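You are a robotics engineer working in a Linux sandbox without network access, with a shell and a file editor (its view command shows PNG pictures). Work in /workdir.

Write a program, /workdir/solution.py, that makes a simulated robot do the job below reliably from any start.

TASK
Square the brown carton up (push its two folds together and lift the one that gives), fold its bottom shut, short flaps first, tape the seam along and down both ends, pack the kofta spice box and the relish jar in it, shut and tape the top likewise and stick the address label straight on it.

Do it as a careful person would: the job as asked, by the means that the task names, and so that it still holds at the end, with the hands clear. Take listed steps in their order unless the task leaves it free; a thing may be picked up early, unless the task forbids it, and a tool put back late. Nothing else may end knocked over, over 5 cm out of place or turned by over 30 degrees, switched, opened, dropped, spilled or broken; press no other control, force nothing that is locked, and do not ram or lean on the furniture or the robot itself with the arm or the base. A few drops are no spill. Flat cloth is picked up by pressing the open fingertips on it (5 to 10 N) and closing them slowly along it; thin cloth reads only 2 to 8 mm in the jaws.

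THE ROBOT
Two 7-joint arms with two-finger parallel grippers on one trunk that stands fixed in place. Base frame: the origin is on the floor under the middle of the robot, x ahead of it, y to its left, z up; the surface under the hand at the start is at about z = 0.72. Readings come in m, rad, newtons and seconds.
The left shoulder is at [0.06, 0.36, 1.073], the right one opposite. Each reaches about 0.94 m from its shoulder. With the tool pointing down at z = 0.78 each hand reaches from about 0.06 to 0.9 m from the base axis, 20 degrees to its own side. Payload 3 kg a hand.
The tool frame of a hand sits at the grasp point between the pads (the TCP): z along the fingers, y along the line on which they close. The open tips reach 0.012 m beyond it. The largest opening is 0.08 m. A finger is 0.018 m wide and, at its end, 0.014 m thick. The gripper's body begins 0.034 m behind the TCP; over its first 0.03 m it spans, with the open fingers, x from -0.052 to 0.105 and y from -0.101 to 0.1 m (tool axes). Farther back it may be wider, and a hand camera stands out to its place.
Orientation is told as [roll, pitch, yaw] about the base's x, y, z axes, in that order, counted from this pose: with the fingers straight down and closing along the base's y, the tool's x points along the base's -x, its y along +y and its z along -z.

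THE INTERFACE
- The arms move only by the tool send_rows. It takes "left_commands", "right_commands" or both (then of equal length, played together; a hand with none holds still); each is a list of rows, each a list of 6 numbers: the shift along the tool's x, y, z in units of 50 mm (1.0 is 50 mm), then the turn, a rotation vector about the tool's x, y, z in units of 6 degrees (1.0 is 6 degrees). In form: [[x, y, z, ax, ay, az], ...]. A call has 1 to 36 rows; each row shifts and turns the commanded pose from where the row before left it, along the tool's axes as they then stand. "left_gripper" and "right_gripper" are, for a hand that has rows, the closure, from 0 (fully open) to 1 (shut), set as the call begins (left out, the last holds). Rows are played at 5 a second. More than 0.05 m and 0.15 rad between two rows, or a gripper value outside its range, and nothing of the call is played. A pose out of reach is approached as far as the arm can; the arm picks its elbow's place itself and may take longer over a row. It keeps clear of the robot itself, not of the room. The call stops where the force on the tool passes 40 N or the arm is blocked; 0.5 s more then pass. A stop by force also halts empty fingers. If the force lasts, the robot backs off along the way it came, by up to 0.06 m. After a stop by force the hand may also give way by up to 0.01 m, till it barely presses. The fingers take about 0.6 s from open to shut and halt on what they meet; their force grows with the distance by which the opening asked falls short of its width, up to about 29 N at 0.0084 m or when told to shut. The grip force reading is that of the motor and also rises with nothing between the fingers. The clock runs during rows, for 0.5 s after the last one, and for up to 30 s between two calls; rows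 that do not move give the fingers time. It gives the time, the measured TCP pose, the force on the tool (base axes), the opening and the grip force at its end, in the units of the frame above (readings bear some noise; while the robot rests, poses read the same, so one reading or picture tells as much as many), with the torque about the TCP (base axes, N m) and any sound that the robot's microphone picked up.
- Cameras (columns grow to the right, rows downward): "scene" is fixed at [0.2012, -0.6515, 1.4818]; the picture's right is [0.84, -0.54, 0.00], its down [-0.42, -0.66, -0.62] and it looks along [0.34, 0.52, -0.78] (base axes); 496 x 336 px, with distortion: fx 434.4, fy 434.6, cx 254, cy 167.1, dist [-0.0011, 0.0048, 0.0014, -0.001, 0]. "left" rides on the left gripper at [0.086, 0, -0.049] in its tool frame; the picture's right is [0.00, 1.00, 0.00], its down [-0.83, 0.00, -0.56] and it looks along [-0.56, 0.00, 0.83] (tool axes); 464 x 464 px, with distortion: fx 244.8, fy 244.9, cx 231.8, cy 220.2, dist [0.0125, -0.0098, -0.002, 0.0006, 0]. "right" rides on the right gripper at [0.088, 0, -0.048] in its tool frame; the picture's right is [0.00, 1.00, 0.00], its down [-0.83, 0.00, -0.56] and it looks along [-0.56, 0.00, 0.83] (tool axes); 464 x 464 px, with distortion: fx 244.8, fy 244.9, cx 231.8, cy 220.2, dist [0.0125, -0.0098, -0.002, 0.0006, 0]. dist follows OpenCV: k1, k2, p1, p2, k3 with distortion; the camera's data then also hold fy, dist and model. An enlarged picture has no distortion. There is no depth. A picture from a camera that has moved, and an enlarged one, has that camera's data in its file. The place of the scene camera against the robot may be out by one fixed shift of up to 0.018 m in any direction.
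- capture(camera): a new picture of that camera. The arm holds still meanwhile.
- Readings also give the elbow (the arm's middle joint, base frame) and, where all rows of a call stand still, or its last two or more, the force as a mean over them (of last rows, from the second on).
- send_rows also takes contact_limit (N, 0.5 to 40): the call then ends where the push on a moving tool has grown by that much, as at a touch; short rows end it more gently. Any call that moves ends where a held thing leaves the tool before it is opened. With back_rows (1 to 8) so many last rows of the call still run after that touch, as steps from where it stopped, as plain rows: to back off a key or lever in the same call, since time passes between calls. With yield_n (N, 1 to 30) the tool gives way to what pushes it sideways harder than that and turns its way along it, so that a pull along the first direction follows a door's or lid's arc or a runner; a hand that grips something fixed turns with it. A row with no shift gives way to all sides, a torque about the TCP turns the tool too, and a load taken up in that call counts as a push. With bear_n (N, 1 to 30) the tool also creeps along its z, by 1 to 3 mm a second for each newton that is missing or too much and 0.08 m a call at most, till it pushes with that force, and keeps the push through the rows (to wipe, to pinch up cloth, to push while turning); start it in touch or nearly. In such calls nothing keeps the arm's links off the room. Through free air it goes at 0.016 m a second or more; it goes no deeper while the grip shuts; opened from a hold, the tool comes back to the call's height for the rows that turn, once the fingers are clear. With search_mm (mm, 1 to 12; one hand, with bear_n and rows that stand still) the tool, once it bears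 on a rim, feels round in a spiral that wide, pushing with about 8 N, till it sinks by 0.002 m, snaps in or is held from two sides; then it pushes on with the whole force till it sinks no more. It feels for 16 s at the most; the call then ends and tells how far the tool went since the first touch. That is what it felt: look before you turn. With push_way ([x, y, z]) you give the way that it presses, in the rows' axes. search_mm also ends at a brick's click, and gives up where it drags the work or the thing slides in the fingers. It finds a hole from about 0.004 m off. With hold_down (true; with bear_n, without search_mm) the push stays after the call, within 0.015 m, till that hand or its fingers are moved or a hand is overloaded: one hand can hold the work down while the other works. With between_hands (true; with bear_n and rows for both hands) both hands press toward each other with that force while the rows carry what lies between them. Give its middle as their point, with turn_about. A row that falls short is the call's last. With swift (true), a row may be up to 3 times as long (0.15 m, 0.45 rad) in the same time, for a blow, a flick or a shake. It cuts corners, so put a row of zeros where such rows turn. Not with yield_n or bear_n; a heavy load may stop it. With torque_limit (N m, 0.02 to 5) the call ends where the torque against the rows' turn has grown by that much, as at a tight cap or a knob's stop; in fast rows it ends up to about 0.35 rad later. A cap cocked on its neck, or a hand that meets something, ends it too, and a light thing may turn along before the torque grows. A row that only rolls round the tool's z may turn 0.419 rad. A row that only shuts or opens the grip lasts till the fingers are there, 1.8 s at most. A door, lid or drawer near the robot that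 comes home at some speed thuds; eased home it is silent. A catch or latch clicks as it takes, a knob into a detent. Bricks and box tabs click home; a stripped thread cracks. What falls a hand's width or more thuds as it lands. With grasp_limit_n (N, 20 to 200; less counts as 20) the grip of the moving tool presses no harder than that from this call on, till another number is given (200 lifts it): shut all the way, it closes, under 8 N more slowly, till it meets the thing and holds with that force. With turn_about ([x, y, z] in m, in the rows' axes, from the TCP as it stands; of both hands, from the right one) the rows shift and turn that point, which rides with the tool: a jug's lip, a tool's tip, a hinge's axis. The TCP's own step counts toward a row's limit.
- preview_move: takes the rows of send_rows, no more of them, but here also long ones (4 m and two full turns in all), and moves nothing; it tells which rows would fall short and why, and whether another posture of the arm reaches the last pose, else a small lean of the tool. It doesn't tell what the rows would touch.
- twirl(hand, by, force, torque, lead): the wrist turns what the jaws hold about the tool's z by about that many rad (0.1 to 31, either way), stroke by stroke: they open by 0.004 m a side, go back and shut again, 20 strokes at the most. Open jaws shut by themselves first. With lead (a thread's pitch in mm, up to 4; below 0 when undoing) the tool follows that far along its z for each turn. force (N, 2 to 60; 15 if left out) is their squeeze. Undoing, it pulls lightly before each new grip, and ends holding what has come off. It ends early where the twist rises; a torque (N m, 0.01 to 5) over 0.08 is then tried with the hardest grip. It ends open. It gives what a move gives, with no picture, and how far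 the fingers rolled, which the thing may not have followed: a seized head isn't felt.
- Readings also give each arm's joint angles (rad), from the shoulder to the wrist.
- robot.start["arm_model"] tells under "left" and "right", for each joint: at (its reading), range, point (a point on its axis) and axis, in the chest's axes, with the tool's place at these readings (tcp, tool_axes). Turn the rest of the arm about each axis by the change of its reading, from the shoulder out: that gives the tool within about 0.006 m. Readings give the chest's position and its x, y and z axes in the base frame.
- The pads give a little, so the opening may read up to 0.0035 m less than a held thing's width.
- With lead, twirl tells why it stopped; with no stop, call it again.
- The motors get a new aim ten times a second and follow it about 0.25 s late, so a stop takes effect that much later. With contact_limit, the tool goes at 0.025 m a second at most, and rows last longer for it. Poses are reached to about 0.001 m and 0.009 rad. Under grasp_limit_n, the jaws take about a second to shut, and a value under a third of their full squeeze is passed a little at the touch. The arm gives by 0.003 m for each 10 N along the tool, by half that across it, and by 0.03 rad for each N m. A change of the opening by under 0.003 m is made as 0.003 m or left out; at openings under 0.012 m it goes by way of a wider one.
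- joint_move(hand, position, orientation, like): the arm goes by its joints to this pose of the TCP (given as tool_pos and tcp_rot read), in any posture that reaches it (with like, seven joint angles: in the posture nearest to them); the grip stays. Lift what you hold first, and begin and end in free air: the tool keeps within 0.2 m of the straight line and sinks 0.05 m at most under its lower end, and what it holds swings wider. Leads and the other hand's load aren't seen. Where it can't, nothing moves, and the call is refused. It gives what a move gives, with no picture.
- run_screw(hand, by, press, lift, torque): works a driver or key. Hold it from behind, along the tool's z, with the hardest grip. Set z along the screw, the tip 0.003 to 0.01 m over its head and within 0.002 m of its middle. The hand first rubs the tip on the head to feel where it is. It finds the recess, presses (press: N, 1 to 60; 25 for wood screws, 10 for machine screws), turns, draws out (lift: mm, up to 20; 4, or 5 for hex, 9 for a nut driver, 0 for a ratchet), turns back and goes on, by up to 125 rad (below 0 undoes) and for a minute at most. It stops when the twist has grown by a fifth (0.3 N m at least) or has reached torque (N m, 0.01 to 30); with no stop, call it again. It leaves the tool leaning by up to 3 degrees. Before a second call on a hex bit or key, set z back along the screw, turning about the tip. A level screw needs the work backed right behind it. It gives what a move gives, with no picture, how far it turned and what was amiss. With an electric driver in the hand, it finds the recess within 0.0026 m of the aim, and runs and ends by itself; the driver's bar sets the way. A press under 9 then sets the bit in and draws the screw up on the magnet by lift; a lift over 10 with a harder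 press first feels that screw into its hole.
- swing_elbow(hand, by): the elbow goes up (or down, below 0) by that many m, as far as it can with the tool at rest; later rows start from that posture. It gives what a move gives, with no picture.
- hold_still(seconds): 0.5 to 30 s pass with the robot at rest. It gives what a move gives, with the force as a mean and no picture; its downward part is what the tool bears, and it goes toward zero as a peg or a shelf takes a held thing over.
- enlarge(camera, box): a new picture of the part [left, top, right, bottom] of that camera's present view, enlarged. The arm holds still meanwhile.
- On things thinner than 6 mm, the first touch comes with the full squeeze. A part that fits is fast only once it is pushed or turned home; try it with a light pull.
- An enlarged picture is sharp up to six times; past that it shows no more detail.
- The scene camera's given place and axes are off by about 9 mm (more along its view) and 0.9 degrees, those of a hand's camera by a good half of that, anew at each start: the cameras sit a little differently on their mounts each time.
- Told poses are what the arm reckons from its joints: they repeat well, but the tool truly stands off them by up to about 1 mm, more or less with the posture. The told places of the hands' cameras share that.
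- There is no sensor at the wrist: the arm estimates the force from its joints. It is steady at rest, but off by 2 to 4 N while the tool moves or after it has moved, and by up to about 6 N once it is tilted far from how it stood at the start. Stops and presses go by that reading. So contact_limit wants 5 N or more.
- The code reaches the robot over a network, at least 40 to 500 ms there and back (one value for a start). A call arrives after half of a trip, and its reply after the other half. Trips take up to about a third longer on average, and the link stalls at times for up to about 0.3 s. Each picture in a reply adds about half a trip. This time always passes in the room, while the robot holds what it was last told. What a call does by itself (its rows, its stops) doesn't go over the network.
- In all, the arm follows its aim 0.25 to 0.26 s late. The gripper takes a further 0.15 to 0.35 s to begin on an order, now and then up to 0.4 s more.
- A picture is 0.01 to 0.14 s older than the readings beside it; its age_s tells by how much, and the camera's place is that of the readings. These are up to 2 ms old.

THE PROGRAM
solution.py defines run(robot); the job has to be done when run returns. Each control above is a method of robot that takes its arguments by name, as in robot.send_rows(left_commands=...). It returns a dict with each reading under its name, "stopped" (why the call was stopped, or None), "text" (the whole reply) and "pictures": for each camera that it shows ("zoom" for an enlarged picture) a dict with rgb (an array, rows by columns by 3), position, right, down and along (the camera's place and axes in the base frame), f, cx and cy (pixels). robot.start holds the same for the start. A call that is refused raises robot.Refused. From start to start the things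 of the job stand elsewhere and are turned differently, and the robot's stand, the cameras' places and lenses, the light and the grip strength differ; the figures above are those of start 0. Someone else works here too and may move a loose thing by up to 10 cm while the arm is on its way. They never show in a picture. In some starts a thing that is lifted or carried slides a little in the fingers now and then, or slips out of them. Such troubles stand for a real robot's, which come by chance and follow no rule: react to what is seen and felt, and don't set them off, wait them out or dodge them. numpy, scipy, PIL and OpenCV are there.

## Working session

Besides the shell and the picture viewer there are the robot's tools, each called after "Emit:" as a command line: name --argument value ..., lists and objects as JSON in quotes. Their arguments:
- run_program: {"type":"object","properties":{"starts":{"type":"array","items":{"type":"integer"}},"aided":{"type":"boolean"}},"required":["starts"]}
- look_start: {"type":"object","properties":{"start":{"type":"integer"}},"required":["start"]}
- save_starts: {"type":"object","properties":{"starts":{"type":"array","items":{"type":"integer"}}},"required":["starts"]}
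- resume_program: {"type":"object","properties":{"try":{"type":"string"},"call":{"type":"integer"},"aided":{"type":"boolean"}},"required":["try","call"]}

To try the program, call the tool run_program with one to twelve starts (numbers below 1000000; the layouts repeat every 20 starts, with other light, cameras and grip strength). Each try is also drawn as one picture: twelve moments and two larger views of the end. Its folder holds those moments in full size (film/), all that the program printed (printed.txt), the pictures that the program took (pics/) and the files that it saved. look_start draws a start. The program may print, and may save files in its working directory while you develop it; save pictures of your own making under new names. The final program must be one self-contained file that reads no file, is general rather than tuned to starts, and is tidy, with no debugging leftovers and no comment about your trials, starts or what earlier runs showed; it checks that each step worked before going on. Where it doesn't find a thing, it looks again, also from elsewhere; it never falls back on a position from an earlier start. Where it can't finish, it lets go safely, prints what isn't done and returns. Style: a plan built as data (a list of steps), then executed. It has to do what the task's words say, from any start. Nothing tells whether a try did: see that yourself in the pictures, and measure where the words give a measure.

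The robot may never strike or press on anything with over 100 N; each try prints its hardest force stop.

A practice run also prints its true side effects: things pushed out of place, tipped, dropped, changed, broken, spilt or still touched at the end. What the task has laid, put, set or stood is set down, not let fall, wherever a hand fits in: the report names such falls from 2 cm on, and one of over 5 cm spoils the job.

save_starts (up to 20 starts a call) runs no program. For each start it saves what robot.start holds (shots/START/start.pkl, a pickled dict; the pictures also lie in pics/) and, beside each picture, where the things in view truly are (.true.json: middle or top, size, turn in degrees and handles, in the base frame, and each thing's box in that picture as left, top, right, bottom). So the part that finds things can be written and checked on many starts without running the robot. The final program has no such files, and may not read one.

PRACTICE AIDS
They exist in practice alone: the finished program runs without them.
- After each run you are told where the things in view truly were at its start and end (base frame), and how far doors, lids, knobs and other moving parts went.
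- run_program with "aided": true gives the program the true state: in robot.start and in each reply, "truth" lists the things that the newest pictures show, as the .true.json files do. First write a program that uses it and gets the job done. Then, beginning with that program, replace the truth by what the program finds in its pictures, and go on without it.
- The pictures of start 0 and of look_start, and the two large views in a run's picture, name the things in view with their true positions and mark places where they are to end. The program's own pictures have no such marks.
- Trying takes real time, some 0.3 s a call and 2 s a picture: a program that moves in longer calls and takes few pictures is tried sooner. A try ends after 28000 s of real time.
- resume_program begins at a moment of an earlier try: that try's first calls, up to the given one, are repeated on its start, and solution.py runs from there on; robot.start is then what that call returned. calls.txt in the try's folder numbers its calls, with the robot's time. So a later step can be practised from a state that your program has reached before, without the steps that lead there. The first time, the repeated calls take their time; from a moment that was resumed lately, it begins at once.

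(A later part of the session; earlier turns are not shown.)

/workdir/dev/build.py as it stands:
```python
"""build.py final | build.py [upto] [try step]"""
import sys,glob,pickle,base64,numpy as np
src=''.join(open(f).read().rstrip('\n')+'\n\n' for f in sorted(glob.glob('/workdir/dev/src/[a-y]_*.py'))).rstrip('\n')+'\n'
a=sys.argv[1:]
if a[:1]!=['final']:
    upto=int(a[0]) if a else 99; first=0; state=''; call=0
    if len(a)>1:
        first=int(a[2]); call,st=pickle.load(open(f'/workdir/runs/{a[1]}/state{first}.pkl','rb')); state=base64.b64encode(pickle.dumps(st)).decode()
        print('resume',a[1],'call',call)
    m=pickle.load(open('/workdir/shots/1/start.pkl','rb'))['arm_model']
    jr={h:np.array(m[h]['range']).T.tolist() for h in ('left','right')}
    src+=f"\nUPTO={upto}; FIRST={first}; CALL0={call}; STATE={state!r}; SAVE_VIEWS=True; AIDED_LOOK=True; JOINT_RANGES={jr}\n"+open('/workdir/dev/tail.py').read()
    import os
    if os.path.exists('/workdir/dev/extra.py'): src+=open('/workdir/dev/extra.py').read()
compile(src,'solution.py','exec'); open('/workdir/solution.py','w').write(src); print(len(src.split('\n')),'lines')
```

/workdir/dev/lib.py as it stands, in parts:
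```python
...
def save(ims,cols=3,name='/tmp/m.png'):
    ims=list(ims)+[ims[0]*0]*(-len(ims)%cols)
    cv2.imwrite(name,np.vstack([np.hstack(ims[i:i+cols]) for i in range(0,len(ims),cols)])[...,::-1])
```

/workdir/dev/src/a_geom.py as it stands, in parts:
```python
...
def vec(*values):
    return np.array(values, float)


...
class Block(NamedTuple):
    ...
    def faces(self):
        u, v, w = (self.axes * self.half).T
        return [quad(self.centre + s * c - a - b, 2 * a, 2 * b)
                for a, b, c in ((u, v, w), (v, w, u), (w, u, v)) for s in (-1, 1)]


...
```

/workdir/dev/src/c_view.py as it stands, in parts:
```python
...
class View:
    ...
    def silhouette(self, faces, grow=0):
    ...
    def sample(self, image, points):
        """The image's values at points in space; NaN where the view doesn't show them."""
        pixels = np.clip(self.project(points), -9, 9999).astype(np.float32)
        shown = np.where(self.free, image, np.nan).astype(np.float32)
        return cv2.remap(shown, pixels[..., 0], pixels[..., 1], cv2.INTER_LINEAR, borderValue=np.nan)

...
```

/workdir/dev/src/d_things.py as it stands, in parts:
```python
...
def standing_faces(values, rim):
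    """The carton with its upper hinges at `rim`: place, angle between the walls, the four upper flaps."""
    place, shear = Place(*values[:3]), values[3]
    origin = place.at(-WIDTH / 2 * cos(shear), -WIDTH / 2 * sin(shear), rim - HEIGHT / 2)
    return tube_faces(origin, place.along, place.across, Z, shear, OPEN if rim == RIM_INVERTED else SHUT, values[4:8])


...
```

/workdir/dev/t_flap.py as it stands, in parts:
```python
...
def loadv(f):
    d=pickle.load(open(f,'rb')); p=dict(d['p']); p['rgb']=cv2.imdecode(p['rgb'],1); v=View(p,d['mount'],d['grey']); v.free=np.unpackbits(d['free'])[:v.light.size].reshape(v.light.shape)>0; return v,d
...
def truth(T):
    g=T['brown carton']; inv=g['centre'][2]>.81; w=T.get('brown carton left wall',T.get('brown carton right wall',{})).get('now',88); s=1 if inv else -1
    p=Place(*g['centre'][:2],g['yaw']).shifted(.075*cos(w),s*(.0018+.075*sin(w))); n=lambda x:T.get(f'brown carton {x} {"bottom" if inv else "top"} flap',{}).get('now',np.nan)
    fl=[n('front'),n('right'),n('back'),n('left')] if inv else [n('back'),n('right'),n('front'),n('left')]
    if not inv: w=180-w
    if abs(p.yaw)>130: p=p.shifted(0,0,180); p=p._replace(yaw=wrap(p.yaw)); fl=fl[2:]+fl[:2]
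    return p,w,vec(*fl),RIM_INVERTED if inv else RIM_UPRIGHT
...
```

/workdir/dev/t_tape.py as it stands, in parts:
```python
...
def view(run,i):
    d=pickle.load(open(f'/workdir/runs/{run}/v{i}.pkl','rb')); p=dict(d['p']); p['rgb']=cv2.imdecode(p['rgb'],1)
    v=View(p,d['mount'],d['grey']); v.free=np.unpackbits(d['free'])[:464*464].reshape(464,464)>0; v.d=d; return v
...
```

```bash
cd /workdir/dev && cat src/d_things.py; cat t_flap.py; ls /workdir/runs/086_start2 | head -40
```

```text
# ---------------------------------------------------------------- shapes of the things

RIGHT_SIDE, FAR_END, LEFT_SIDE, NEAR_END = range(4)
OPEN, SHUT = (0, 0, 0, 0), (90, 90, 90, 90)      # flap angles, in that order
GUN_ROLLER = vec(0.1412, -0.0502, 0)             # gun axes: handle to nose, towards the blade, up when it lies
GUN_ROLL = vec(0.036, 0.009, 0)
GUN_HANDLE = ((-0.153, -0.019), (-0.0282, -0.0062), (-0.015, 0.015))
GUN_Z, ROLLER_RADIUS, ROLL_RADIUS, HUB_RADIUS, ROLL_HALF = TABLE + 0.029, 0.0123, 0.0535, 0.037, 0.025
LEAFLET_WIDTH, LEAFLET_HEIGHT, LEAFLET_LEAN = 0.42, 0.32, 35


def hand_blocks(pose, opening=0.0, whole=True):
    """The gripper, and with `whole` its camera and wrist too, as boxes."""
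    gap = opening / 2
    spans = [((-0.02, 0.02), (-0.102, 0.102), (-0.105 if whole else -0.06, -0.034))]
    for s in (-1, 1):
        spans += [((-0.01, 0.01), sorted((s * gap, s * (gap + 0.015))), (-0.008, TIP)),
                  ((-0.011, 0.011), sorted((s * (gap + 0.002), s * (gap + 0.027))), (-0.036, -0.008))]
    if whole:
        spans += [((-0.052, -0.02), (-0.017, 0.017), (-0.08, -0.045)), ((0.078, 0.115), (-0.016, 0.016), (-0.083, -0.05)),
                  ((0.02, 0.09), (-0.01, 0.01), (-0.13, -0.083)), ((-0.046, 0.046), (-0.046, 0.046), (-0.27, -0.105))]
    return [Block.spanning(pose.p, pose.R, *span) for span in spans]


def tube_faces(origin, along, across, tube, shear, lower, upper):
    """Both faces of the four walls and eight flaps; the origin is the middle of the first wall's inner face."""
    slant = WIDTH * (along * cos(shear) + across * sin(shear))
    start = origin - along * LENGTH / 2
    ring = [start, start + along * LENGTH, start + along * LENGTH + slant, start + slant, start]
    sense = np.cross(along, across)
    faces = []
    for k in range(4):
        span = ring[k + 1] - ring[k]
        way = unit(span)
        out = np.cross(way, sense)
        half = HEIGHT / 2 - SHORT_DROP * (k % 2)
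        gap = way * (0.003 if k % 2 else 0.001)
        middle = ring[k] + out * CARD / 2
        for side in (-CARD / 2, CARD / 2):
            faces.append(quad(middle + out * side - tube * half, span, tube * 2 * half))
            for end, angle in ((-tube, lower[k]), (tube, upper[k])):
                normal = out * cos(angle) + end * sin(angle)
                faces.append(quad(middle + end * half + gap + normal * side, span - 2 * gap,
                                  FLAP * (end * cos(angle) - out * sin(angle))))
    return faces


def lying_faces(values):
    """The carton on a long wall: that wall's place, then how far it is opened."""
    place = Place(*values[:3])
    shear = values[3] if len(values) > 3 else 2.0
    return tube_faces(place.at(z=TABLE + CARD), place.along, Z, place.across, shear, OPEN, OPEN)


def standing_faces(values, rim):
    """The carton with its upper hinges at `rim`: place, angle between the walls, the four upper flaps."""
    place, shear = Place(*values[:3]), values[3]
    origin = place.at(-WIDTH / 2 * cos(shear), -WIDTH / 2 * sin(shear), rim - HEIGHT / 2)
    return tube_faces(origin, place.along, place.across, Z, shear, OPEN if rim == RIM_INVERTED else SHUT, values[4:8])


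def label_faces(values, z=LABEL_Z):
    place = Place(*values[:3])
    return [quad(place.at(-LABEL_LENGTH / 2, -LABEL_WIDTH / 2, z), place.along * LABEL_LENGTH, place.across * LABEL_WIDTH)]


def leaflet_faces(place):
    """The leaflet's foot, as it shows on a chart of the table."""
    return [quad(place.at(0, -LEAFLET_WIDTH / 2), place.across * LEAFLET_WIDTH, place.along * 0.04)]


def lid_faces(values):
    return [disc(vec(values[0], values[1], TABLE + JAR_HEIGHT), JAR_RADIUS - 0.001)]


def gun_faces(values):
    """The gun's red parts: handle and hub."""
    place = Place(*values)
    hub = disc(place.at(*GUN_ROLL[:2], GUN_Z + ROLL_HALF), HUB_RADIUS, 28)
    return Block.spanning(place.at(z=GUN_Z), place.axes, *GUN_HANDLE).faces() + [hub]


def blocks_of(name, place):
    """A thing on the table (of the carton, its flat state) as boxes to keep clear of."""
    if name == "carton":
        return [Block.standing(place, (-0.112, 0.262), (-0.127, 0.127), (0, 0.013))]
    if name == "jar":
        return [Block.standing(place.shifted(0, 0, yaw), (-0.026, 0.026), (-0.014, 0.014), (0, JAR_HEIGHT))
                for yaw in (0, 60, 120)]
    if name == "box":
        return [Block(place.at(z=TABLE + BOX_SIZE[2] / 2), place.axes, BOX_SIZE / 2)]
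    if name == "gun":
        roll = place.shifted(*GUN_ROLL[:2])
        return ([Block.standing(roll.shifted(0, 0, yaw), (-0.054, 0.054), (-0.023, 0.023), (0, 0.058)) for yaw in (0, 45, 90, 135)]
                + [Block.standing(place, *GUN_HANDLE[:2], (0, 0.045)), Block.standing(place, (0.08, 0.155), (-0.063, -0.015), (0, 0.056))])
    if name == "label":
        return [Block.standing(place, (-0.033, 0.086), (-0.06, 0.06), (0, 0.075)),
                Block.standing(place, (-0.057, -0.033), (-0.038, 0.038), (0.06, 0.076))]
    axes = turn(place.across, LEAFLET_LEAN) @ place.axes
    return [Block.spanning(place.at(), axes, (0, 0.05), (-LEAFLET_WIDTH / 2, LEAFLET_WIDTH / 2), (0, LEAFLET_HEIGHT))]


def standing_block(place, rim, splay):
    half = SIDE + FLAP * sin(max(0, splay))
    return Block.standing(place, (-END, END), (-half, half), (0, rim + FLAP - TABLE))


def block_faces(name, place):
    return [face for block in blocks_of(name, place) for face in block.faces()]


def card_contrast(view):
    return view.warmth, view.brown, view.neutral


def filled(mask, size):
    return cv2.morphologyEx(mask.astype(np.uint8), cv2.MORPH_CLOSE, np.ones((size, size), np.uint8)) > 0


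LYING = Outline(lying_faces, card_contrast)
LABEL = Outline(label_faces, lambda v: (v.rgb.min(2), v.white, ~v.white))
JAR = Outline(lid_faces, lambda v: (v.rgb[..., 1] - v.rgb[..., 2], v.yellow, v.free))
BOX = Outline(lambda values: block_faces("box", Place(*values)), lambda v: (v.warmth, v.warm, v.neutral))
GUN = Outline(gun_faces, lambda v: (v.rgb[..., 0] - 2 * v.rgb[..., 1] + 0.8 * v.rgb[..., 2], v.red, ~v.red))


class Looks(NamedTuple):
    """How to search for a thing: its shape and colour, the level that shows it, the yaws it may have."""
    faces: Callable
    colour: Callable
    z: float
    yaws: range
    least_score: float
    outline: Outline = None


LOOKS = {
    "carton": Looks(lying_faces, lambda v: v.card, TABLE + 0.008, range(-140, -39, 4), 0.5, LYING),
    "label": Looks(label_faces, lambda v: filled(v.white, 7), LABEL_Z, range(-60, 61, 6), 0.45, LABEL),
    "leaflet": Looks(leaflet_faces, lambda v: filled(v.pale & v.free, 25), TABLE + 0.01, range(-24, 25, 2), 0.3),
    "jar": Looks(lid_faces, lambda v: v.yellow, TABLE + JAR_HEIGHT - 0.003, range(1), 0.45, JAR),
    "box": Looks(BOX.faces, lambda v: filled(v.warm, 7), TABLE + 0.03, range(0, 180, 10), 0.45, BOX),
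    "gun": Looks(GUN.faces, lambda v: v.red, TABLE + 0.05, range(-180, 180, 5), 0.45, GUN),
}


def find(name, views, near=None, others=(), roughly=False):
    """The thing's place in the views, leaving the faces of other things aside; None if it isn't there."""
    looks = LOOKS[name]
    large = name in ("carton", "leaflet")
    span = 0.42 if large or name == "gun" else 0.2
    xs, ys = ((0.15, 1.05), (-0.95, 0.65)) if near is None else np.add.outer(near[:2], (-span, span))
    chart = Chart(xs, ys, 0.006 if large else 0.003)
    colour = chart.mean(views, lambda v: looks.colour(v) & ~v.silhouette(others, 1), looks.z)
    for _ in range(4):
        place, score = chart.best_place(colour, looks.faces, looks.yaws)
        if score < looks.least_score:
            break
        if roughly or looks.outline is None:
            return place
        values, found = fit_outline(views, looks.outline, place, (0.02, 0.02, 10), (7, 4, 2.5, 2.5))
        if found > 0.4:
            return Place(*values)
        colour[np.hypot(chart.grid[..., 0] - place.x, chart.grid[..., 1] - place.y) < 0.035] = 0
    return None


def fit_standing(views, rim, guess, shear, flaps):
    """Place, wall angle and upper flap angles of the standing carton, and how well they fit the views."""
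    outline = Outline(lambda values: standing_faces(values, rim), card_contrast)
    gains = [view.free * (2.0 * view.brown - 1) for view in views]
    ribs = [view.ribbed for view in views]

    def refined(values, *reaches):
        return fit_outline(views, outline, values, (0.02, 0.02, 8, 8 if shear < 85 else 1.5, 3, 3, 3, 3), reaches)

    def evidence(values, k):
        faces = outline.faces(values)
        inner, outer = faces[6 * k + 2], faces[6 * k + 5]
        edge = np.linspace(inner[2] + outer[2], inner[3] + outer[3], 60)[None] / 2
        return sum(gain[view.silhouette(faces)].sum() / 4000 + np.nansum(view.sample(rib, edge)) / 60
                   for view, gain, rib in zip(views, gains, ribs))

    values = vec(*guess, shear, *flaps)
    for reaches in ((20, 12, 7, 4), (7, 4)):
        values, _ = refined(values, *reaches)
        for k in range(0 if flaps is SHUT else 4):
            values = max((np.where(np.arange(8) == 4 + k, angle, values) for angle in range(-70, 93, 2)),
                         key=lambda trial: evidence(trial, k))
    return refined(values, 5, 3, 2.5)


def tape_shows(views, carton, rim):
    """Whether tape, which is redder than the card, lies all along the seam and down both ends."""
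    def excess(view, line):
        tape, card = (np.nanmean(view.sample(view.redness, np.array([line + carton.across * a for a in offsets])), 0)
                      for offsets in ((-0.01, 0.01), (-0.05, 0.05)))
        return np.nan_to_num(tape - card)

    seam = np.linspace(carton.at(-0.1, 0, rim), carton.at(0.1, 0, rim), 40)
    ends = [np.linspace(carton.at(end * END, 0, rim - 0.008), carton.at(end * END, 0, rim - 0.035), 10) for end in (1, -1)]
    stretches = [np.max([excess(view, seam) for view in views], 0), *map(excess, views, ends)]
    return all((stretch > 0.035).mean() > 0.85 for stretch in stretches)


def handle_in(view):
    """The width of the gun's handle and the row where it ends, in a picture from the hand that holds it."""
    red = (view.redness > 0.22) & (view.yellowness < 0.45 * view.redness)
    _, parts = cv2.connectedComponents(cv2.morphologyEx(red.astype(np.uint8), cv2.MORPH_OPEN, np.ones((5, 5), np.uint8)))
    column = int(view.middle[0])
    level = np.log(view.rgb[340:-4, column - 12:column + 12, 0].mean(1) + 0.05)
    return vec(((parts == parts[100, column]) & red)[20:60].sum(1).mean(),
               340 + np.argmin(gaussian_filter1d(level, 1.2, order=1, mode="nearest")))


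def interior(views, carton):
    """The inside of the upright carton, as each view shows it."""
    points = placed(Chart((-0.1, 0.1), (-0.07, 0.07), 0.002).grid, carton) + Z * (TABLE + 0.045)
    return np.log(np.array([[view.sample(channel, points) for channel in np.moveaxis(view.rgb, -1, 0)] for view in views]) + 0.05)


def changed_area(before, after):
    change = np.abs(np.nan_to_num(after - before)).max(1) > 0.33
    return max(cv2.erode(part.astype(np.uint8), np.ones((4, 4), np.uint8)).sum() for part in change) * 0.002 ** 2


def find_table(views):
    """The table's front left corner, with `along` pointing away from the front edge."""
    chart = Chart((0.2, 0.8), (-0.7, 0.75), 0.004)
    grey = chart.mean(views, lambda v: v.table, TABLE)
    points, grey = chart.grid[np.isfinite(grey)], grey[np.isfinite(grey)]

    def sharpest_rise(positions, values):
        bins = ((positions - positions.min()) / chart.cell).astype(int)
        profile = np.bincount(bins, values) / np.maximum(np.bincount(bins), 20)
        rise = gaussian_filter1d(profile, 2, order=1, mode="nearest") * (np.cumsum(profile) < 8)
        return rise.max(), positions.min() + chart.cell * (rise.argmax() + 0.5)

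    (_, front), yaw = max((sharpest_rise(points @ heading(yaw), grey), yaw) for yaw in np.arange(-12, 12.1, 0.5))
    strip = np.abs(points @ heading(yaw) - front - 0.16) < 0.14
    _, left = sharpest_rise(points[strip] @ heading(yaw - 90), grey[strip])
    return Place(*(heading(yaw) * front + heading(yaw - 90) * left)[:2], yaw)

from lib import *
import os,re
def loadv(f):
    d=pickle.load(open(f,'rb')); p=dict(d['p']); p['rgb']=cv2.imdecode(p['rgb'],1); v=View(p,d['mount'],d['grey']); v.free=np.unpackbits(d['free'])[:v.light.size].reshape(v.light.shape)>0; return v,d
def pairs(pats):
    for pat in pats:
        for f in sorted(glob.glob(f'/workdir/runs/{pat}*/v*l.pkl')):
            n=int(f[-8:-5]); g=f[:-8]+f'{n+1:03d}r.pkl'
            if os.path.exists(g):
                b,d=loadv(g)
                if 'measure_standing' in d['where']: yield f,[loadv(f)[0],b],d['T']
def truth(T):
    g=T['brown carton']; inv=g['centre'][2]>.81; w=T.get('brown carton left wall',T.get('brown carton right wall',{})).get('now',88); s=1 if inv else -1
    p=Place(*g['centre'][:2],g['yaw']).shifted(.075*cos(w),s*(.0018+.075*sin(w))); n=lambda x:T.get(f'brown carton {x} {"bottom" if inv else "top"} flap',{}).get('now',np.nan)
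    fl=[n('front'),n('right'),n('back'),n('left')] if inv else [n('back'),n('right'),n('front'),n('left')]
    if not inv: w=180-w
    if abs(p.yaw)>130: p=p.shifted(0,0,180); p=p._replace(yaw=wrap(p.yaw)); fl=fl[2:]+fl[:2]
    return p,w,vec(*fl),RIM_INVERTED if inv else RIM_UPRIGHT
if __name__=='__main__':
    rng=np.random.default_rng(0)
    for f,views,T in pairs(sys.argv[1:]):
        p,w,fl,rim=truth(T); out=f'{f[14:17]}/{f[-8:-5]} true {fl.round()}'
        for exp in (np.nan_to_num(fl).round(-1),np.nan_to_num(fl).round(-1)+np.where(rng.random(4)<.5,np.where(fl>30,-55,50),0)):
            t=time.time(); v,fo=fit_standing(views,rim,p.shifted(*rng.normal(0,.008,2),rng.normal(0,3)),88 if abs(w-90)<5 else 77,exp)
            out+=f' | {err("",Place(*v[:3]),p)} w{v[3]-w:.0f} {v[4:].round()} {fo:.2f}'
        print(out.replace('. ',' ').replace('.]',']').replace('  ',' '),f'{time.time()-t:.1f}s')
calls.txt
film
film.png
log.txt
pics
printed.txt
solution.py
state0.pkl
state1.pkl
state10.pkl
state11.pkl
state12.pkl
state13.pkl
state15.pkl
state16.pkl
state17.pkl
state17_312.pkl
state17_362.pkl
state17_410.pkl
state2.pkl
state3.pkl
state4.pkl
state5.pkl
state6.pkl
state7.pkl
state8.pkl
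state9.pkl
truth0.pkl
truth1.pkl
truth10.pkl
truth11.pkl
truth12.pkl
truth13.pkl
truth15.pkl
truth16.pkl
truth17.pkl
truth2.pkl
truth3.pkl
truth4.pkl
truth5.pkl
```

```bash
cd /workdir/dev && cat src/c_view.py; cat tail.py
```

```text
# ---------------------------------------------------------------- pictures

class View:
    """An undistorted hand-camera picture, with colours relative to the table's grey."""

    def __init__(self, picture, mount, grey=None):
        self.focal = vec(picture["f"], picture.get("fy", picture["f"]))
        self.middle = vec(picture["cx"], picture["cy"])
        lens = np.array([[self.focal[0], 0, self.middle[0]], [0, self.focal[1], self.middle[1]], [0, 0, 1]])
        rgb = cv2.undistort(np.ascontiguousarray(picture["rgb"]), lens, np.asarray(picture.get("dist", np.zeros(5))))
        self.size = vec(*rgb.shape[1::-1])
        self.told_place = np.asarray(picture["position"], float)
        self.told_axes = np.column_stack([picture["right"], picture["down"], picture["along"]])
        self.mount = mount
        self.grey = self.commonest_grey(rgb) if grey is None else grey
        self.rgb = rgb.astype(np.float32) / self.grey.astype(np.float32)
        r, g, b = np.moveaxis(cv2.GaussianBlur(self.rgb, (0, 0), 0.9) + 0.02, -1, 0)
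        self.redness, self.yellowness, self.light = np.log(r / g), np.log(g / b), (r + g + b) / 3
        self.free = np.ones(r.shape, bool)          # not hidden by the hand or anything in it

    @staticmethod
    def commonest_grey(rgb):
        pixels = cv2.blur(rgb, (5, 5))[:290:3, ::3].reshape(-1, 3).astype(float) + 1
        pixels = pixels[(np.ptp(pixels, axis=1) < 0.26 * pixels.max(1)) & (pixels[:, 0] < 1.1 * pixels[:, 2])]
        grey = np.median(pixels, axis=0)
        return np.median(pixels[np.abs(pixels / grey - 1).max(1) < 0.25], axis=0)

    def camera(self, mount=None):
        mount = self.mount if mount is None else mount
        return self.told_place + self.told_axes @ mount[:3], self.told_axes @ Rotation.from_rotvec(mount[3:]).as_matrix()

    def project(self, points, mount=None):
        place, axes = self.camera(mount)
        local = (points - place) @ axes
        return self.middle + self.focal * local[..., :2] / np.maximum(local[..., 2:], 0.01)

    def silhouette(self, faces, grow=0):
        mask = np.zeros(self.light.shape, np.uint8)
        for face in faces:
            if ((face - self.told_place) @ self.told_axes[:, 2]).min() > 0.015:
                cv2.fillConvexPoly(mask, np.rint(self.project(face) * 16).astype(np.int32), 1, shift=4)
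        if grow:
            mask = (cv2.dilate if grow > 0 else cv2.erode)(mask, np.ones((2 * abs(grow) + 1,) * 2, np.uint8))
        return mask > 0

    def hide(self, blocks):
        self.free &= ~self.silhouette([face for block in blocks for face in block.faces()], 3)

    def sample(self, image, points):
        """The image's values at points in space; NaN where the view doesn't show them."""
        pixels = np.clip(self.project(points), -9, 9999).astype(np.float32)
        shown = np.where(self.free, image, np.nan).astype(np.float32)
        return cv2.remap(shown, pixels[..., 0], pixels[..., 1], cv2.INTER_LINEAR, borderValue=np.nan)

    def share(self, mask, faces):
        """The part of the faces' picture that the mask covers."""
        region = self.silhouette(faces) & self.free
        return mask[region].mean() if region.sum() > 12 else np.nan

    @property
    def neutral(self):
        return (np.abs(self.redness) < 0.08) & (np.abs(self.yellowness) < 0.11)

    @property
    def table(self):
        return self.neutral & (self.light > 0.6) & (self.light < 1.3)

    @property
    def card(self):
        return (self.redness > 0.11) & (self.redness < 0.31) & (self.yellowness > 0.14) & (self.yellowness < 0.46)

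    @property
    def brown(self):
        return (self.redness > 0.1) & (self.redness < 0.65) & (self.yellowness > 0.12)

    @property
    def yellow(self):
        glare = (self.light > 1.4) & (self.yellowness > 0.33)
        return (self.redness > -0.05) & (self.redness < 0.55) & ((self.yellowness > 0.56) & (self.light > 0.75) | glare)

    @property
    def red(self):
        return (self.redness > 0.42) & (self.yellowness < 0.45 * self.redness)

    @property
    def white(self):
        return (self.light > 1.5) & (np.abs(self.redness) < 0.15) & (np.abs(self.yellowness) < 0.2)

    @property
    def pale(self):
        return (self.light > 1.22) & (np.abs(self.redness) < 0.13) & (np.abs(self.yellowness) < 0.22)

    @property
    def warm(self):
        return (self.redness > 0.09) & (self.redness + self.yellowness > 0.18)

    @property
    def ribbed(self):
        """How much the picture looks like the cut edge of corrugated card."""
        level = np.log(self.rgb[..., 0] + 0.05)
        detail = np.abs(cv2.GaussianBlur(level, (0, 0), 0.7) - cv2.GaussianBlur(level, (0, 0), 2.5))
        return np.clip(cv2.GaussianBlur(detail * self.brown, (0, 0), 1.5) / 0.12, 0, 1)

    @property
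    def warmth(self):
        return self.rgb[..., 0] - self.rgb[..., 2]


class Outline(NamedTuple):
    """How a thing stands out: its faces from its parameters, and (signal, inside, outside) from a view."""
    faces: Callable
    contrast: Callable


class EdgeMatch:
    """Points on an outline's silhouette, each paired with the nearest fitting edge in one view."""

    def __init__(self, view, outline, values, reach):
        self.view, self.outline = view, outline
        faces = outline.faces(values)
        covered = view.silhouette(faces)
        ends, parts, normals, first = [], [], [], 0
        for face in faces:
            corners = view.project(face)
            for k, corner in enumerate(corners):
                step = corners[(k + 1) % len(face)] - corner
                length = np.linalg.norm(step)
                if 1.5 < length < 1500:
                    normal = vec(step[1], -step[0]) / length
                    normal *= np.sign(normal @ (corner - corners.mean(0)))
                    count = max(1, int(length / 5))
                    parts += list((np.arange(count) + 0.5) / count)
                    ends += [(first + k, first + (k + 1) % len(face))] * count
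                    normals += [normal] * count
            first += len(face)
        self.ends, self.parts = np.array(ends, int).reshape(-1, 2), np.array(parts)[:, None]
        self.normals = np.array(normals).reshape(-1, 2)
        self.targets = view.project(self.points(faces))
        self.keep((self.targets > 4).all(1) & (self.targets < view.size - 5).all(1))
        self.keep(~self.look(covered, vec(1.8))[:, 0] & ~self.look(covered, vec(4))[:, 0]
                  & self.look(view.free, vec(-3, 3)).all(1))
        self.expected = len(self.parts)

        signal, inside, outside = outline.contrast(view)
        steps = np.arange(-reach - 1, reach + 1.1, 0.5)
        fall = -gaussian_filter1d(self.look(signal, steps), 1.6, axis=1, order=1, mode="nearest")
        fits = self.look(inside & view.free, steps - 2.5) & self.look(outside & view.free, steps + 2.5)
        fits &= (fall > np.roll(fall, 1, 1)) & (fall >= np.roll(fall, -1, 1)) & (np.abs(steps) <= reach) & (fall > 0.008)
        best = np.clip(np.argmax(fits * fall / (1 + np.abs(steps) / reach), axis=1), 1, len(steps) - 2)
        before, peak, after = (fall[np.arange(len(best)), best + k] for k in (-1, 0, 1))
        offsets = steps[best] + 0.25 * (after - before) / np.maximum(2 * peak - before - after, 1e-9)
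        self.targets = self.targets + self.normals * offsets[:, None]
        self.keep(fits.any(1))

    def keep(self, chosen):
        self.ends, self.parts, self.normals, self.targets = (
            a[chosen] for a in (self.ends, self.parts, self.normals, self.targets))

    def look(self, image, steps):
        pixels = self.targets[:, None] + self.normals[:, None] * steps[None, :, None]
        return map_coordinates(image, [pixels[..., 1], pixels[..., 0]], order=int(image.dtype != bool), mode="nearest")

    def points(self, faces):
        corners = np.concatenate(faces)
        return corners[self.ends[:, 0]] * (1 - self.parts) + corners[self.ends[:, 1]] * self.parts

    def misses(self, faces, mount=None):
        return ((self.view.project(self.points(faces), mount) - self.targets) * self.normals).sum(1)


def fit_outline(views, outline, guess, spread, reaches=(12, 7, 4, 2.5, 2.5)):
    """Parameters that lay the outline on the views' edges, and the part of it that found its edge."""
    guess, spread = np.asarray(guess, float), np.asarray(spread, float)
    steps = np.zeros(len(guess))
    for reach in reaches:
        matches = [EdgeMatch(view, outline, guess + steps * spread, reach) for view in views]

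        def misses(s):
            faces = outline.faces(guess + s * spread)
            return np.concatenate([match.misses(faces) for match in matches] + [s])
        result = least_squares(misses, steps, loss="cauchy", f_scale=reach / 4, max_nfev=8)
        steps = result.x
    found = (np.abs(result.fun[:-len(steps)]) < 1.2).sum()
    return guess + steps * spread, found / max(20, sum(match.expected for match in matches))


def fit_mount(views, things):
    """The camera's offset on its mount (shift, turn) that makes its views of the things agree."""
    spread = np.concatenate([vec(0.005, 0.005, 0.005, 0.008, 0.008, 0.008)] + [vec(0.05, 0.05, 20)] * len(things))
    guess = np.concatenate([views[0].mount] + [place for _, place in things])
    steps = np.zeros(len(guess))
    for reach in (12, 8, 5, 3, 2.5):
        values = guess + steps * spread
        for view in views:
            view.mount = values[:6]
        matches = [[EdgeMatch(view, outline, place, reach) for view in views]
                   for (outline, _), place in zip(things, values[6:].reshape(-1, 3))]

        def misses(s):
            trial = guess + s * spread
            shapes = [outline.faces(place) for (outline, _), place in zip(things, trial[6:].reshape(-1, 3))]
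            return np.concatenate([m.misses(faces, trial[:6]) for row, faces in zip(matches, shapes) for m in row] + [s])
        steps = least_squares(misses, steps, loss="cauchy", f_scale=reach / 4, max_nfev=8).x
    for view in views:
        view.mount = (guess + steps * spread)[:6]
    return views[0].mount


class Chart:
    """A grid over a level area, to lay views on."""

    def __init__(self, xs, ys, cell):
        self.cell = cell
        self.grid = np.stack(np.meshgrid(np.arange(*xs, cell), np.arange(*ys, cell), [0.0], indexing="ij"), -1)[:, :, 0]

    def mean(self, views, colour, z):
        """How much of the colour the views show on the level z; NaN where none shows it."""
        layers = np.array([view.sample(colour(view), self.grid + Z * z) for view in views])
        count = np.isfinite(layers).sum(0)
        return np.where(count > 0, np.nansum(layers, 0) / np.maximum(count, 1), np.nan)

    def best_place(self, chart, faces, yaws, rim=0.008):
        """The place where the flat shape is best filled and least surrounded by the charted colour."""
        half = int((max(np.abs(face[:, :2]).max() for face in faces(Place(0, 0))) * 1.5 + rim) / self.cell)
        chart = np.nan_to_num(chart.astype(np.float32), nan=0.25)
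        best = (-np.inf, None)
        for yaw in yaws:
            shape = np.zeros((2 * half + 1,) * 2, np.uint8)
            for face in faces(Place(0, 0, yaw)):
                cv2.fillConvexPoly(shape, np.rint((face[:, 1::-1] / self.cell + half) * 16).astype(np.int32), 1, shift=4)
            ring = cv2.dilate(shape, np.ones((3, 3), np.uint8), iterations=int(np.ceil(rim / self.cell))) - shape
            score = cv2.filter2D(chart, -1, (shape / shape.sum() - 0.7 * ring / ring.sum()).astype(np.float32),
                                 borderType=cv2.BORDER_REPLICATE)
            top = np.unravel_index(score.argmax(), score.shape)
            if score[top] > best[0]:
                best = (score[top], Place(*self.grid[top][:2], yaw))
        return best[1], best[0]


# ======== development tail
import os, sys, pickle, time, base64, traceback
np.set_printoptions(precision=4, suppress=True, linewidth=200)
TRUTH={}; _log=open('log.txt','w'); _st=dict(calls=CALL0,pic=0,job=None,step=0)
def log(*a): print(*a,file=_log,flush=True)
def _r(v,k=1,f='.0f'): return ' '.join('?' if x is None else format(x*k,f) for x in v)
def tcarton(full=False):
    T=TRUTH; c=T.get('brown carton')
    if not c: return ''
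    f=lambda n: T.get('brown carton '+n,{}).get('now'); S=('left','right','front','back')
    w=f('left wall') or f('right wall')
    r=f"c {_r(c['centre'],1000)} y{c['yaw']:.0f} t{c['tilt']} w{_r([w])} b {_r([f(s+' bottom flap') for s in S])} t {_r([f(s+' top flap') for s in S])}".replace(' -0 ',' 0 ').replace(' -0 ',' 0 ').replace('b 90 90 90 90 ','')
    if r==_st.get('tc') and not full: return '='
    _st['tc']=r; return r
def _where():
    out=[]; f=sys._getframe(2)
    while f and f.f_code.co_name not in ('perform','_perform'):
        if f.f_code.co_name not in ('order','follow','go','go_both','fly','fly_both','picture','look','_look','look_from','<listcomp>','<dictcomp>') : out.append(f'{f.f_code.co_name}:{f.f_lineno}')
        f=f.f_back
    return '<'.join(out[:2])
def swivel(h,o):
    R_=Rotation.from_euler('xyz',o[h+'_tcp_rot']).as_matrix()@FINGERS_DOWN; a=unit(vec(*o[h+'_tool_pos'])-R_[:,2]*.21-SHOULDER[h]); side=unit(np.cross(Z,a)); up=np.cross(a,side); e=vec(*o[h+'_elbow'])-SHOULDER[h]
    return np.degrees(np.arctan2(e@side*(1 if h=='left' else -1),e@up))
class Proxy:
    def __init__(s,robot): s._r=robot; s.start=robot.start; s.Refused=robot.Refused; s._note(robot.start)
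    def _note(s,o):
        t=o.get('truth') or []
        for x in (t.get('things',[]) if isinstance(t,dict) else t): TRUTH[x['name']]=x
    def __getattr__(s,n):
        def call(**kw):
            o=getattr(s._r,n)(**kw); _st['calls']+=1; s._note(o); _st['last']=o
            if n not in ('capture','enlarge','preview_move'):
                m=f"{_st['calls']} {o['time']:.0f}s {_where()}"
                for h in HANDS:
                    if h+'_commands' in kw or kw.get('hand')==h:
                        q=vec(*o[h+'_joint angles']); lo,hi=JR[h]; g=np.minimum(q-lo,hi-q)
                        m+=f" |{h[0].upper()} {_r(o[h+'_tool_pos'],1000)} F {_r(o[h+'_wrist_force'])} w{o[h+'_width']*1000:.1f} e{swivel(h,o):.0f}"+(f" j{g.argmin()+1}:{g.min():.2f}" if g.min()<0.3 else '')+(f' tw{q[2]:.1f}' if abs(q[2])>.7 else '')
                m+=' | '+tcarton()+' '+' '.join(l for l in o['text'].split('\n') if l.startswith('heard') or 'out of reach' in l and n!='swing_elbow')+(' STOP '+o['stopped'][:90] if o['stopped'] else '')
                J=_st['job']; H=J and J.held
                if H and H[0]!='carton':
                    g=TRUTH.get({'jar':'relish jar','box':'kofta spice box','gun':'red tape gun'}[H[0]]); h=H[1]
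                    if g and g is not _st.get('lastg'):
                        _st['lastg']=g; R_=Rotation.from_euler('xyz',o[h+'_tcp_rot']).as_matrix()@FINGERS_DOWN; d=R_.T@(vec(*g['centre'])-o[h+'_tool_pos'])
                        if np.abs(d-_st.get('inhand',9)).max()>0.0025: m+=f" inhand {_r(d,1000)} t{g.get('tilt')}"; _st['inhand']=d
                for n_ in ('kofta spice box','relish jar','red tape gun','address label','label feeder','leaflet'):
                    g=TRUTH.get(n_)
                    if g:
                        k_=n_.split()[-1]; now=vec(*g['centre']); old=_st.get(k_)
                        if old is not None and np.linalg.norm(now-old)>0.004 and not (H and H[0]==k_): m+=f" *{k_} {_r(now,1000)} y{g['yaw']:.0f} t{g.get('tilt')}"
                        _st[k_]=now
                log(m)
            return o
        return call
_lo=vec(-2.86,-1.73,-2.86,0.105,-2.86,-0.576,-3.648); JR=JOINT_RANGES
_look0=Job.look; VIEWS=[]
def _look(job,hand):
    d_=job.arms.pose(hand).p-job.arms.aim[hand].p; a_=np.degrees(Rotation.from_matrix(job.arms.pose(hand).R.T@job.arms.aim[hand].R).magnitude())
    if np.linalg.norm(d_)>.0018 or a_>.7: log(f'   drift {hand} {_r(d_,1000,".1f")} {a_:.2f}')
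    v=_look0(job,hand); _st['pic']+=1; name=f"v{_st['calls']:03d}{hand[0]}"
    if SAVE_VIEWS:
        p=dict(_st['last']['pictures'][hand]); p['rgb']=cv2.imencode('.png',p['rgb'])[1]
        pickle.dump(dict(p=p,T=dict(TRUTH),mount=job.mounts[hand],grey=v.grey,free=np.packbits(v.free),pose={h:tuple(job.arms.pose(h)) for h in HANDS},where=_where()),open(name+'.pkl','wb'))
    log('   look',name,_where()); return v
Job.look=_look
_fit0=fit_outline
def fit_outline(*a,**k):
    v,f=_fit0(*a,**k); w=_where()
    if not w.startswith(('find','refined','<genexpr>')): log('   fit',w,np.round(v,4),f'{f:.2f}')
    return v,f
def _plain(x):
    if isinstance(x,Place): return ('Place',tuple(x))
    if isinstance(x,Pose): return ('Pose',tuple(x))
    if isinstance(x,Block): return ('Block',tuple(x))
    if isinstance(x,list): return [_plain(v) for v in x]
    if isinstance(x,tuple): return ('tuple',[_plain(v) for v in x])
    if isinstance(x,dict): return {k:_plain(v) for k,v in x.items()}
    return x
def _rich(x):
    if isinstance(x,tuple) and len(x)==2 and isinstance(x[0],str): return tuple(_rich(x[1])) if x[0]=='tuple' else {'Place':Place,'Pose':Pose,'Block':Block}[x[0]](*x[1])
    if isinstance(x,list): return [_rich(v) for v in x]
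    if isinstance(x,dict): return {k:_rich(v) for k,v in x.items()}
    return x
def true_place(name):
    n,d={'carton':('brown carton',0),'label':('address label',90),'jar':('relish jar',0),'box':('kofta spice box',0),'gun':('red tape gun',0),'leaflet':('leaflet',90)}.get(name,('',0))
    if n not in TRUTH: return None
    g=TRUTH[n]; p=Place(*g['centre'][:2],g['yaw']+d)
    if name=='carton' and g['centre'][2]>0.76:
        w=TRUTH.get(n+' left wall',TRUTH.get(n+' right wall',{})).get('now',90); s=1 if g['centre'][2]>0.81 else -1
        return p.shifted(0.075*cos(w),s*(0.0018+0.075*sin(w)))
    return p.shifted(-0.0965) if name=='leaflet' else p
def errs(job):
    s=''
    for name,p in job.places.items():
        t=true_place(name)
        if t is None: s+=f' {name}=({p.x:.3f},{p.y:.3f},{p.yaw:.0f})'; continue
        d=p.axes.T@(p.at()-t.at())*1000; s+=f' {name}=({p.x:.3f},{p.y:.3f},{p.yaw:.0f})[{d[0]:.0f},{d[1]:.0f}'+('' if name=='jar' else f',{wrap(p.yaw-t.yaw,180):.0f}')+']'
    return s
_perform0=perform
def _perform(job,step):
    k=FULL.index(step)
    _st['job']=job; t0=time.process_time(); log(f"== {k} {step.name} (call {_st['calls']})")
    pickle.dump((_st['calls'],_plain(dict({a:b for a,b in job.__dict__.items() if a!='arms'},aim=job.arms.aim))),open(f'state{k}.pkl' if not os.path.exists(f'state{k}.pkl') else f'state{k}_{_st["calls"]}.pkl','wb'))
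    if k>=UPTO: raise Trouble('end of the practice')
    def action(job):
        try: return step.action(job)
        except Exception as e:
            log('!! TROUBLE',repr(e)[:200],traceback.extract_tb(e.__traceback__)[-1].lineno)
            if not isinstance(e,Trouble): log(traceback.format_exc())
            raise
    try: _perform0(job,step._replace(action=action))
    finally:
        if AIDED_LOOK and TRUTH: job.arms.robot.capture(camera='scene')
        log(f'   cpu {time.process_time()-t0:.0f}s',errs(job),f'sh {job.shear:.0f} fl',_r(job.flaps),'|',tcarton(True)); pickle.dump(TRUTH,open(f'truth{k}.pkl','wb'))
perform=_perform; FULL=list(PLAN)
if STATE:
    _init0=Job.__init__
    def _init(job,robot):
        _init0(job,robot); st=_rich(pickle.loads(base64.b64decode(STATE))); job.arms.aim=st.pop('aim'); job.__dict__.update(st)
    Job.__init__=_init
    PLAN=[s_._replace(done=lambda job,d=s_.done: _st['job'] is None or d(job)) if k_<FIRST else s_ for k_,s_ in enumerate(PLAN)]; FULL=PLAN
_run0=run; _print=print
def run(robot):
    globals()['print']=lambda *a,**k: _print(*a,**k) if k else _print(' '.join(map(str,a))[:110])
    try: _run0(Proxy(robot))
    except Exception as e: _print('CRASH',repr(e)[:150]); log(traceback.format_exc())
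_grip0=handle_in
def handle_in(view):
    job=_st['job']
    if TRUTH: job.arms.robot.capture(camera='scene')
    g=TRUTH.get('red tape gun'); P=job.arms.pose('right'); r=_grip0(view)
    log('   handle',_r(r),'grip',job.arms.reply['right_finger_force'],*(('gun in hand',_r(P.R.T@(vec(*g['centre'])-P.p),1000,'.1f'),'tilt',g.get('tilt')) if g else ()))
    return r
_share0=View.share
def _share(*a):
    r=_share0(*a); log(f'   share {r:.2f}'); return r
View.share=_share
_tape0=tape_shows
def tape_shows(*a):
    r=_tape0(*a); log('   tape_shows',r); return r
_area0=changed_area
def changed_area(*a):
    r=_area0(*a); log(f'   changed area {r*1e4:.1f} cm2'); return r
```

```bash
cd /workdir/dev && ls /workdir/runs/086_start2/v*.pkl | xargs -n1 basename | tr '\n' ' '; cat v7.py; cat v5.py; ls /workdir/runs | tail -40 | tr '\n' ' '
```

```text
v002l.pkl v003r.pkl v005r.pkl v007r.pkl v009r.pkl v012l.pkl v014l.pkl v016l.pkl v021l.pkl v023l.pkl v032l.pkl v037r.pkl v043r.pkl v047l.pkl v048r.pkl v060l.pkl v061r.pkl v072l.pkl v073r.pkl v083l.pkl v084r.pkl v096l.pkl v097r.pkl v115l.pkl v116r.pkl v121r.pkl v123r.pkl v126r.pkl v132r.pkl v135r.pkl v159l.pkl v160r.pkl v177l.pkl v178r.pkl v186l.pkl v187r.pkl v191r.pkl v193r.pkl v206l.pkl v207r.pkl v211r.pkl v213r.pkl v225l.pkl v226r.pkl v235l.pkl v236r.pkl v243l.pkl v244r.pkl v261l.pkl v262r.pkl v266r.pkl v268r.pkl v271r.pkl v277r.pkl v280r.pkl v305l.pkl v306r.pkl v310l.pkl v311r.pkl v316r.pkl v318r.pkl v321r.pkl v327r.pkl v330r.pkl v355l.pkl v356r.pkl v360l.pkl v361r.pkl v365r.pkl v367r.pkl v370r.pkl v376r.pkl v379r.pkl v404l.pkl v405r.pkl v408l.pkl v409r.pkl v414r.pkl v416r.pkl v419r.pkl v425r.pkl v428r.pkl v453l.pkl v454r.pkl v458l.pkl v459r.pkl """v7.py RUN ids: crops round the carton"""
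from v5 import *
ims=[]
for a in sys.argv[2:]:
    run,a=(a.split(':') if ':' in a else (sys.argv[1],a))
    v=loadv(glob.glob(f'/workdir/runs/{run}/v{a}*.pkl')[0]); im=draw(v,[]); im=cv2.resize(im[30:330,82:382],None,fx=1.5,fy=1.5,interpolation=cv2.INTER_CUBIC); cv2.putText(im,a,(5,20),0,.6,(255,255,0)); ims.append(im)
save(ims,min(len(ims),3))
from lib import *
def loadv(path):
    d=pickle.load(open(path,'rb')); p=dict(d['p']); p['rgb']=cv2.imdecode(p['rgb'],-1)
    v=View(p,d['mount'],d['grey']); v.free=np.unpackbits(d['free'])[:v.free.size].reshape(v.free.shape)>0; v.d=d; return v
if __name__=='__main__':
    ims=[]
    for a in sys.argv[3:]:
        v=loadv(glob.glob(f'/workdir/runs/{sys.argv[1]}*/v{a}*.pkl')[0]); im=draw(v,[],sc=float(sys.argv[2])); cv2.putText(im,a,(5,20),0,.6,(255,255,0)); ims.append(im)
    save(ims,min(len(ims),int(3/float(sys.argv[2]))))
067_start15 067_start16 067_start17 067_start18 067_start19 068_start18 069_start1 070_start1 071_start1 072_start1 073_start1 074_start1 075_start21 076_start21 077_start21 078_start21 079_start3 080_start22 080_start23 080_start28 080_start31 081_start1 082_start11 082_start14 082_start16 082_start7 083_start14 084_start14 085_start11 085_start15 085_start16 085_start7 086_start0 086_start11 086_start15 086_start16 086_start2 086_start5 087_start5 088_start5 
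```

```bash
cd /workdir/dev && python v7.py 086_start2 225l 226r 235l 236r 243l 244r
```

```text
(no output)
```

View /tmp/m.png

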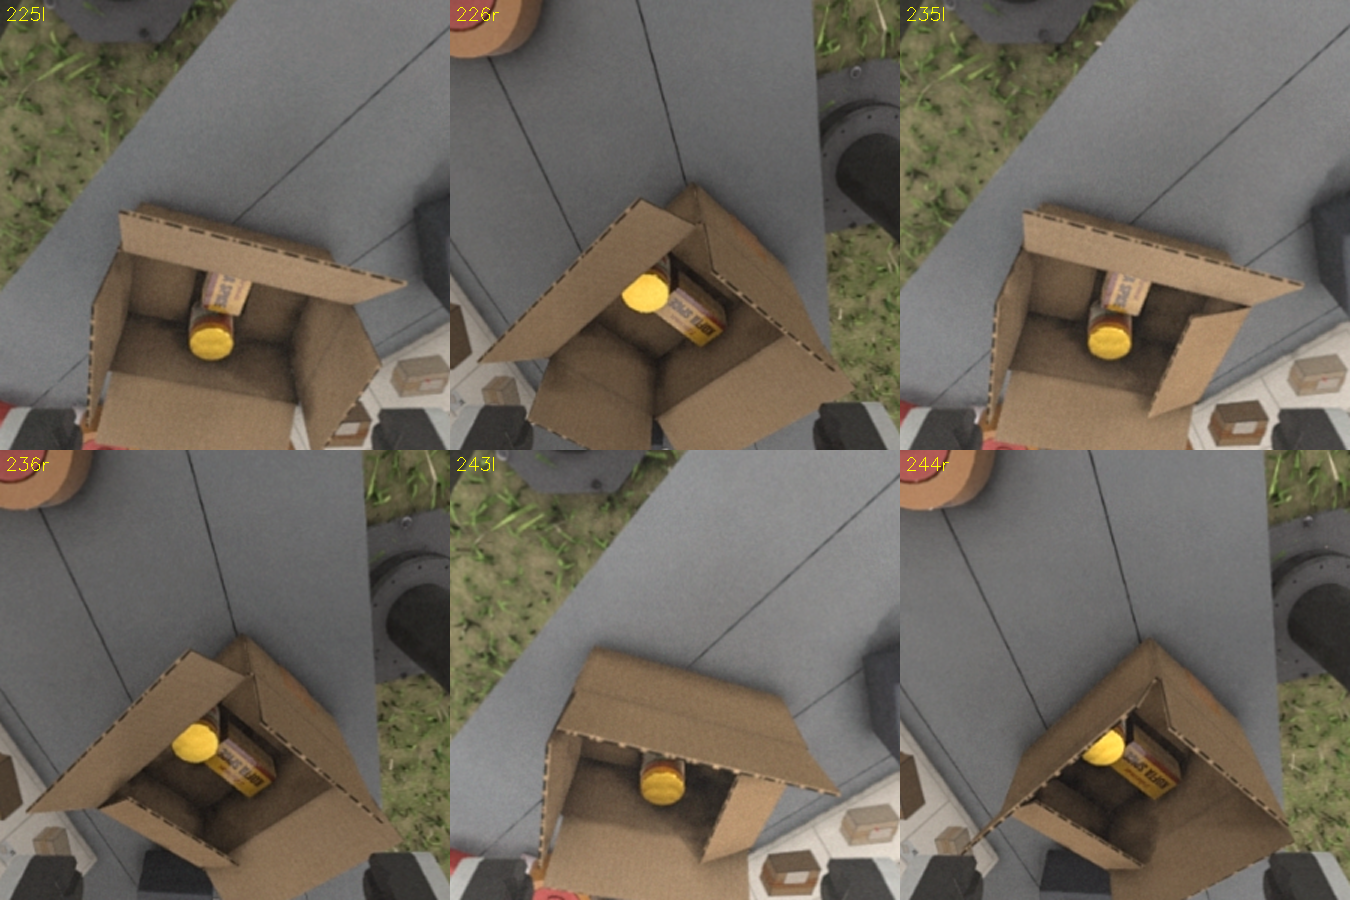

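```bash
cd /workdir/dev && python build.py >/dev/null; cat lib.py | head -40; cat > t_ev.py <<'E'
from t_flap import *
import sys
f=f'/workdir/runs/{sys.argv[1]}/v{sys.argv[2]}l.pkl'; n=int(sys.argv[2]); k=int(sys.argv[3])
views=[loadv(f)[0],loadv(f[:-8]+f'{n+1:03d}r.pkl')[0]]; T=loadv(f[:-8]+f'{n+1:03d}r.pkl')[1]['T']
p,w,fl,rim=truth(T); print(p,w,fl)
values=vec(*p,w,*fl)
for a in range(-20,93,4):
    v=values.copy(); v[4+k]=a; faces=standing_faces(v,rim)
    inner, outer = faces[6 * k + 2], faces[6 * k + 5]
    edge = np.linspace(inner[2] + outer[2], inner[3] + outer[3], 60)[None] / 2
    print(a,[f'{(view.free*(2.0*view.brown-1))[view.silhouette(faces)].sum()/4000:.2f} {np.nansum(view.sample(view.ribbed,edge))/60:.2f}' for view in views])
save([np.dstack([(v.ribbed*255).astype(np.uint8)]*3) for v in views],2)
E
python t_ev.py 086_start2 235 3
```

```text
import glob,pickle,sys,time
exec(compile(''.join(open(f).read().rstrip('\n')+'\n\n' for f in sorted(glob.glob('/workdir/dev/src/[a-y]_*.py'))),'/workdir/solution.py','exec'))
np.set_printoptions(precision=4, suppress=True, linewidth=200)
CAM_P,CAM_R=CAMERA
def mkview(p,mount=None,grey=None,opening=0.08):
    v=View(p,np.zeros(6) if mount is None else mount,grey); R=v.told_axes@CAM_R.T; v.hide(hand_blocks(Pose(v.told_place-R@CAM_P,R),opening,False)); return v
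def true_place(T,name):
    n,d={'carton':('brown carton',0),'label':('address label',90),'jar':('relish jar',0),'box':('kofta spice box',0),'gun':('red tape gun',0),'leaflet':('leaflet',90)}[name]
    if n not in T: return None
    p=Place(*T[n]['centre'][:2],T[n]['yaw']+d)
    return p.shifted(-0.0965) if name=='leaflet' else p
def err(name,p,t):
    if p is None: return f'{name}:NONE'
    if t is None: return f'{name}:?'
    d=t.axes.T@(p.at()-t.at())*1000
    return f'{name}:{d[0]:.1f},{d[1]:.1f},'+('' if name=='jar' else f'{wrap(p.yaw-t.yaw,180):.1f}')
def draw(v,faces,im=None,col=(0,255,0),sc=1):
    if im is None: im=cv2.resize(np.clip(v.rgb*120,0,255).astype(np.uint8),None,fx=sc,fy=sc,interpolation=cv2.INTER_CUBIC)
    for f in faces: cv2.polylines(im,[np.rint(((v.project(f)+.5)*sc-.5)*16).astype(np.int32)],True,col,1,cv2.LINE_AA,4)
    return im
def save(ims,cols=3,name='/tmp/m.png'):
    ims=list(ims)+[ims[0]*0]*(-len(ims)%cols)
    cv2.imwrite(name,np.vstack([np.hstack(ims[i:i+cols]) for i in range(0,len(ims),cols)])[...,::-1])
Place(x=np.float64(0.49106004967013955), y=np.float64(-0.16052232779940784), yaw=29.0) 92.5 [-50.2  62.1 -49.9   0. ]
-20 ['4.96 0.00', '5.73 0.05']
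-16 ['5.06 0.00', '5.77 0.05']
-12 ['5.14 0.00', '5.76 0.05']
-8 ['5.25 0.00', '5.77 0.08']
-4 ['5.37 0.09', '5.79 0.39']
0 ['5.47 0.55', '5.80 0.69']
4 ['5.38 0.30', '5.80 0.31']
8 ['5.28 0.29', '5.80 0.29']
12 ['5.25 0.34', '5.80 0.29']
16 ['5.25 0.23', '5.80 0.24']
20 ['5.25 0.15', '5.80 0.22']
24 ['5.25 0.15', '5.80 0.34']
28 ['5.25 0.15', '5.80 0.42']
32 ['5.25 0.15', '5.80 0.40']
36 ['5.25 0.18', '5.80 0.45']
40 ['5.25 0.18', '5.80 0.46']
44 ['5.25 0.18', '5.80 0.45']
48 ['5.25 0.20', '5.80 0.44']
52 ['5.25 0.21', '5.80 0.43']
56 ['5.25 0.31', '5.80 0.44']
60 ['5.25 0.47', '5.80 0.44']
64 ['5.25 0.57', '5.80 0.45']
68 ['5.25 0.62', '5.80 0.47']
72 ['5.25 0.63', '5.80 0.49']
76 ['5.25 0.64', '5.80 0.51']
80 ['5.25 0.65', '5.80 0.55']
84 ['5.25 0.67', '5.80 0.55']
88 ['5.25 0.69', '5.80 0.54']
92 ['5.25 0.74', '5.80 0.54']
```

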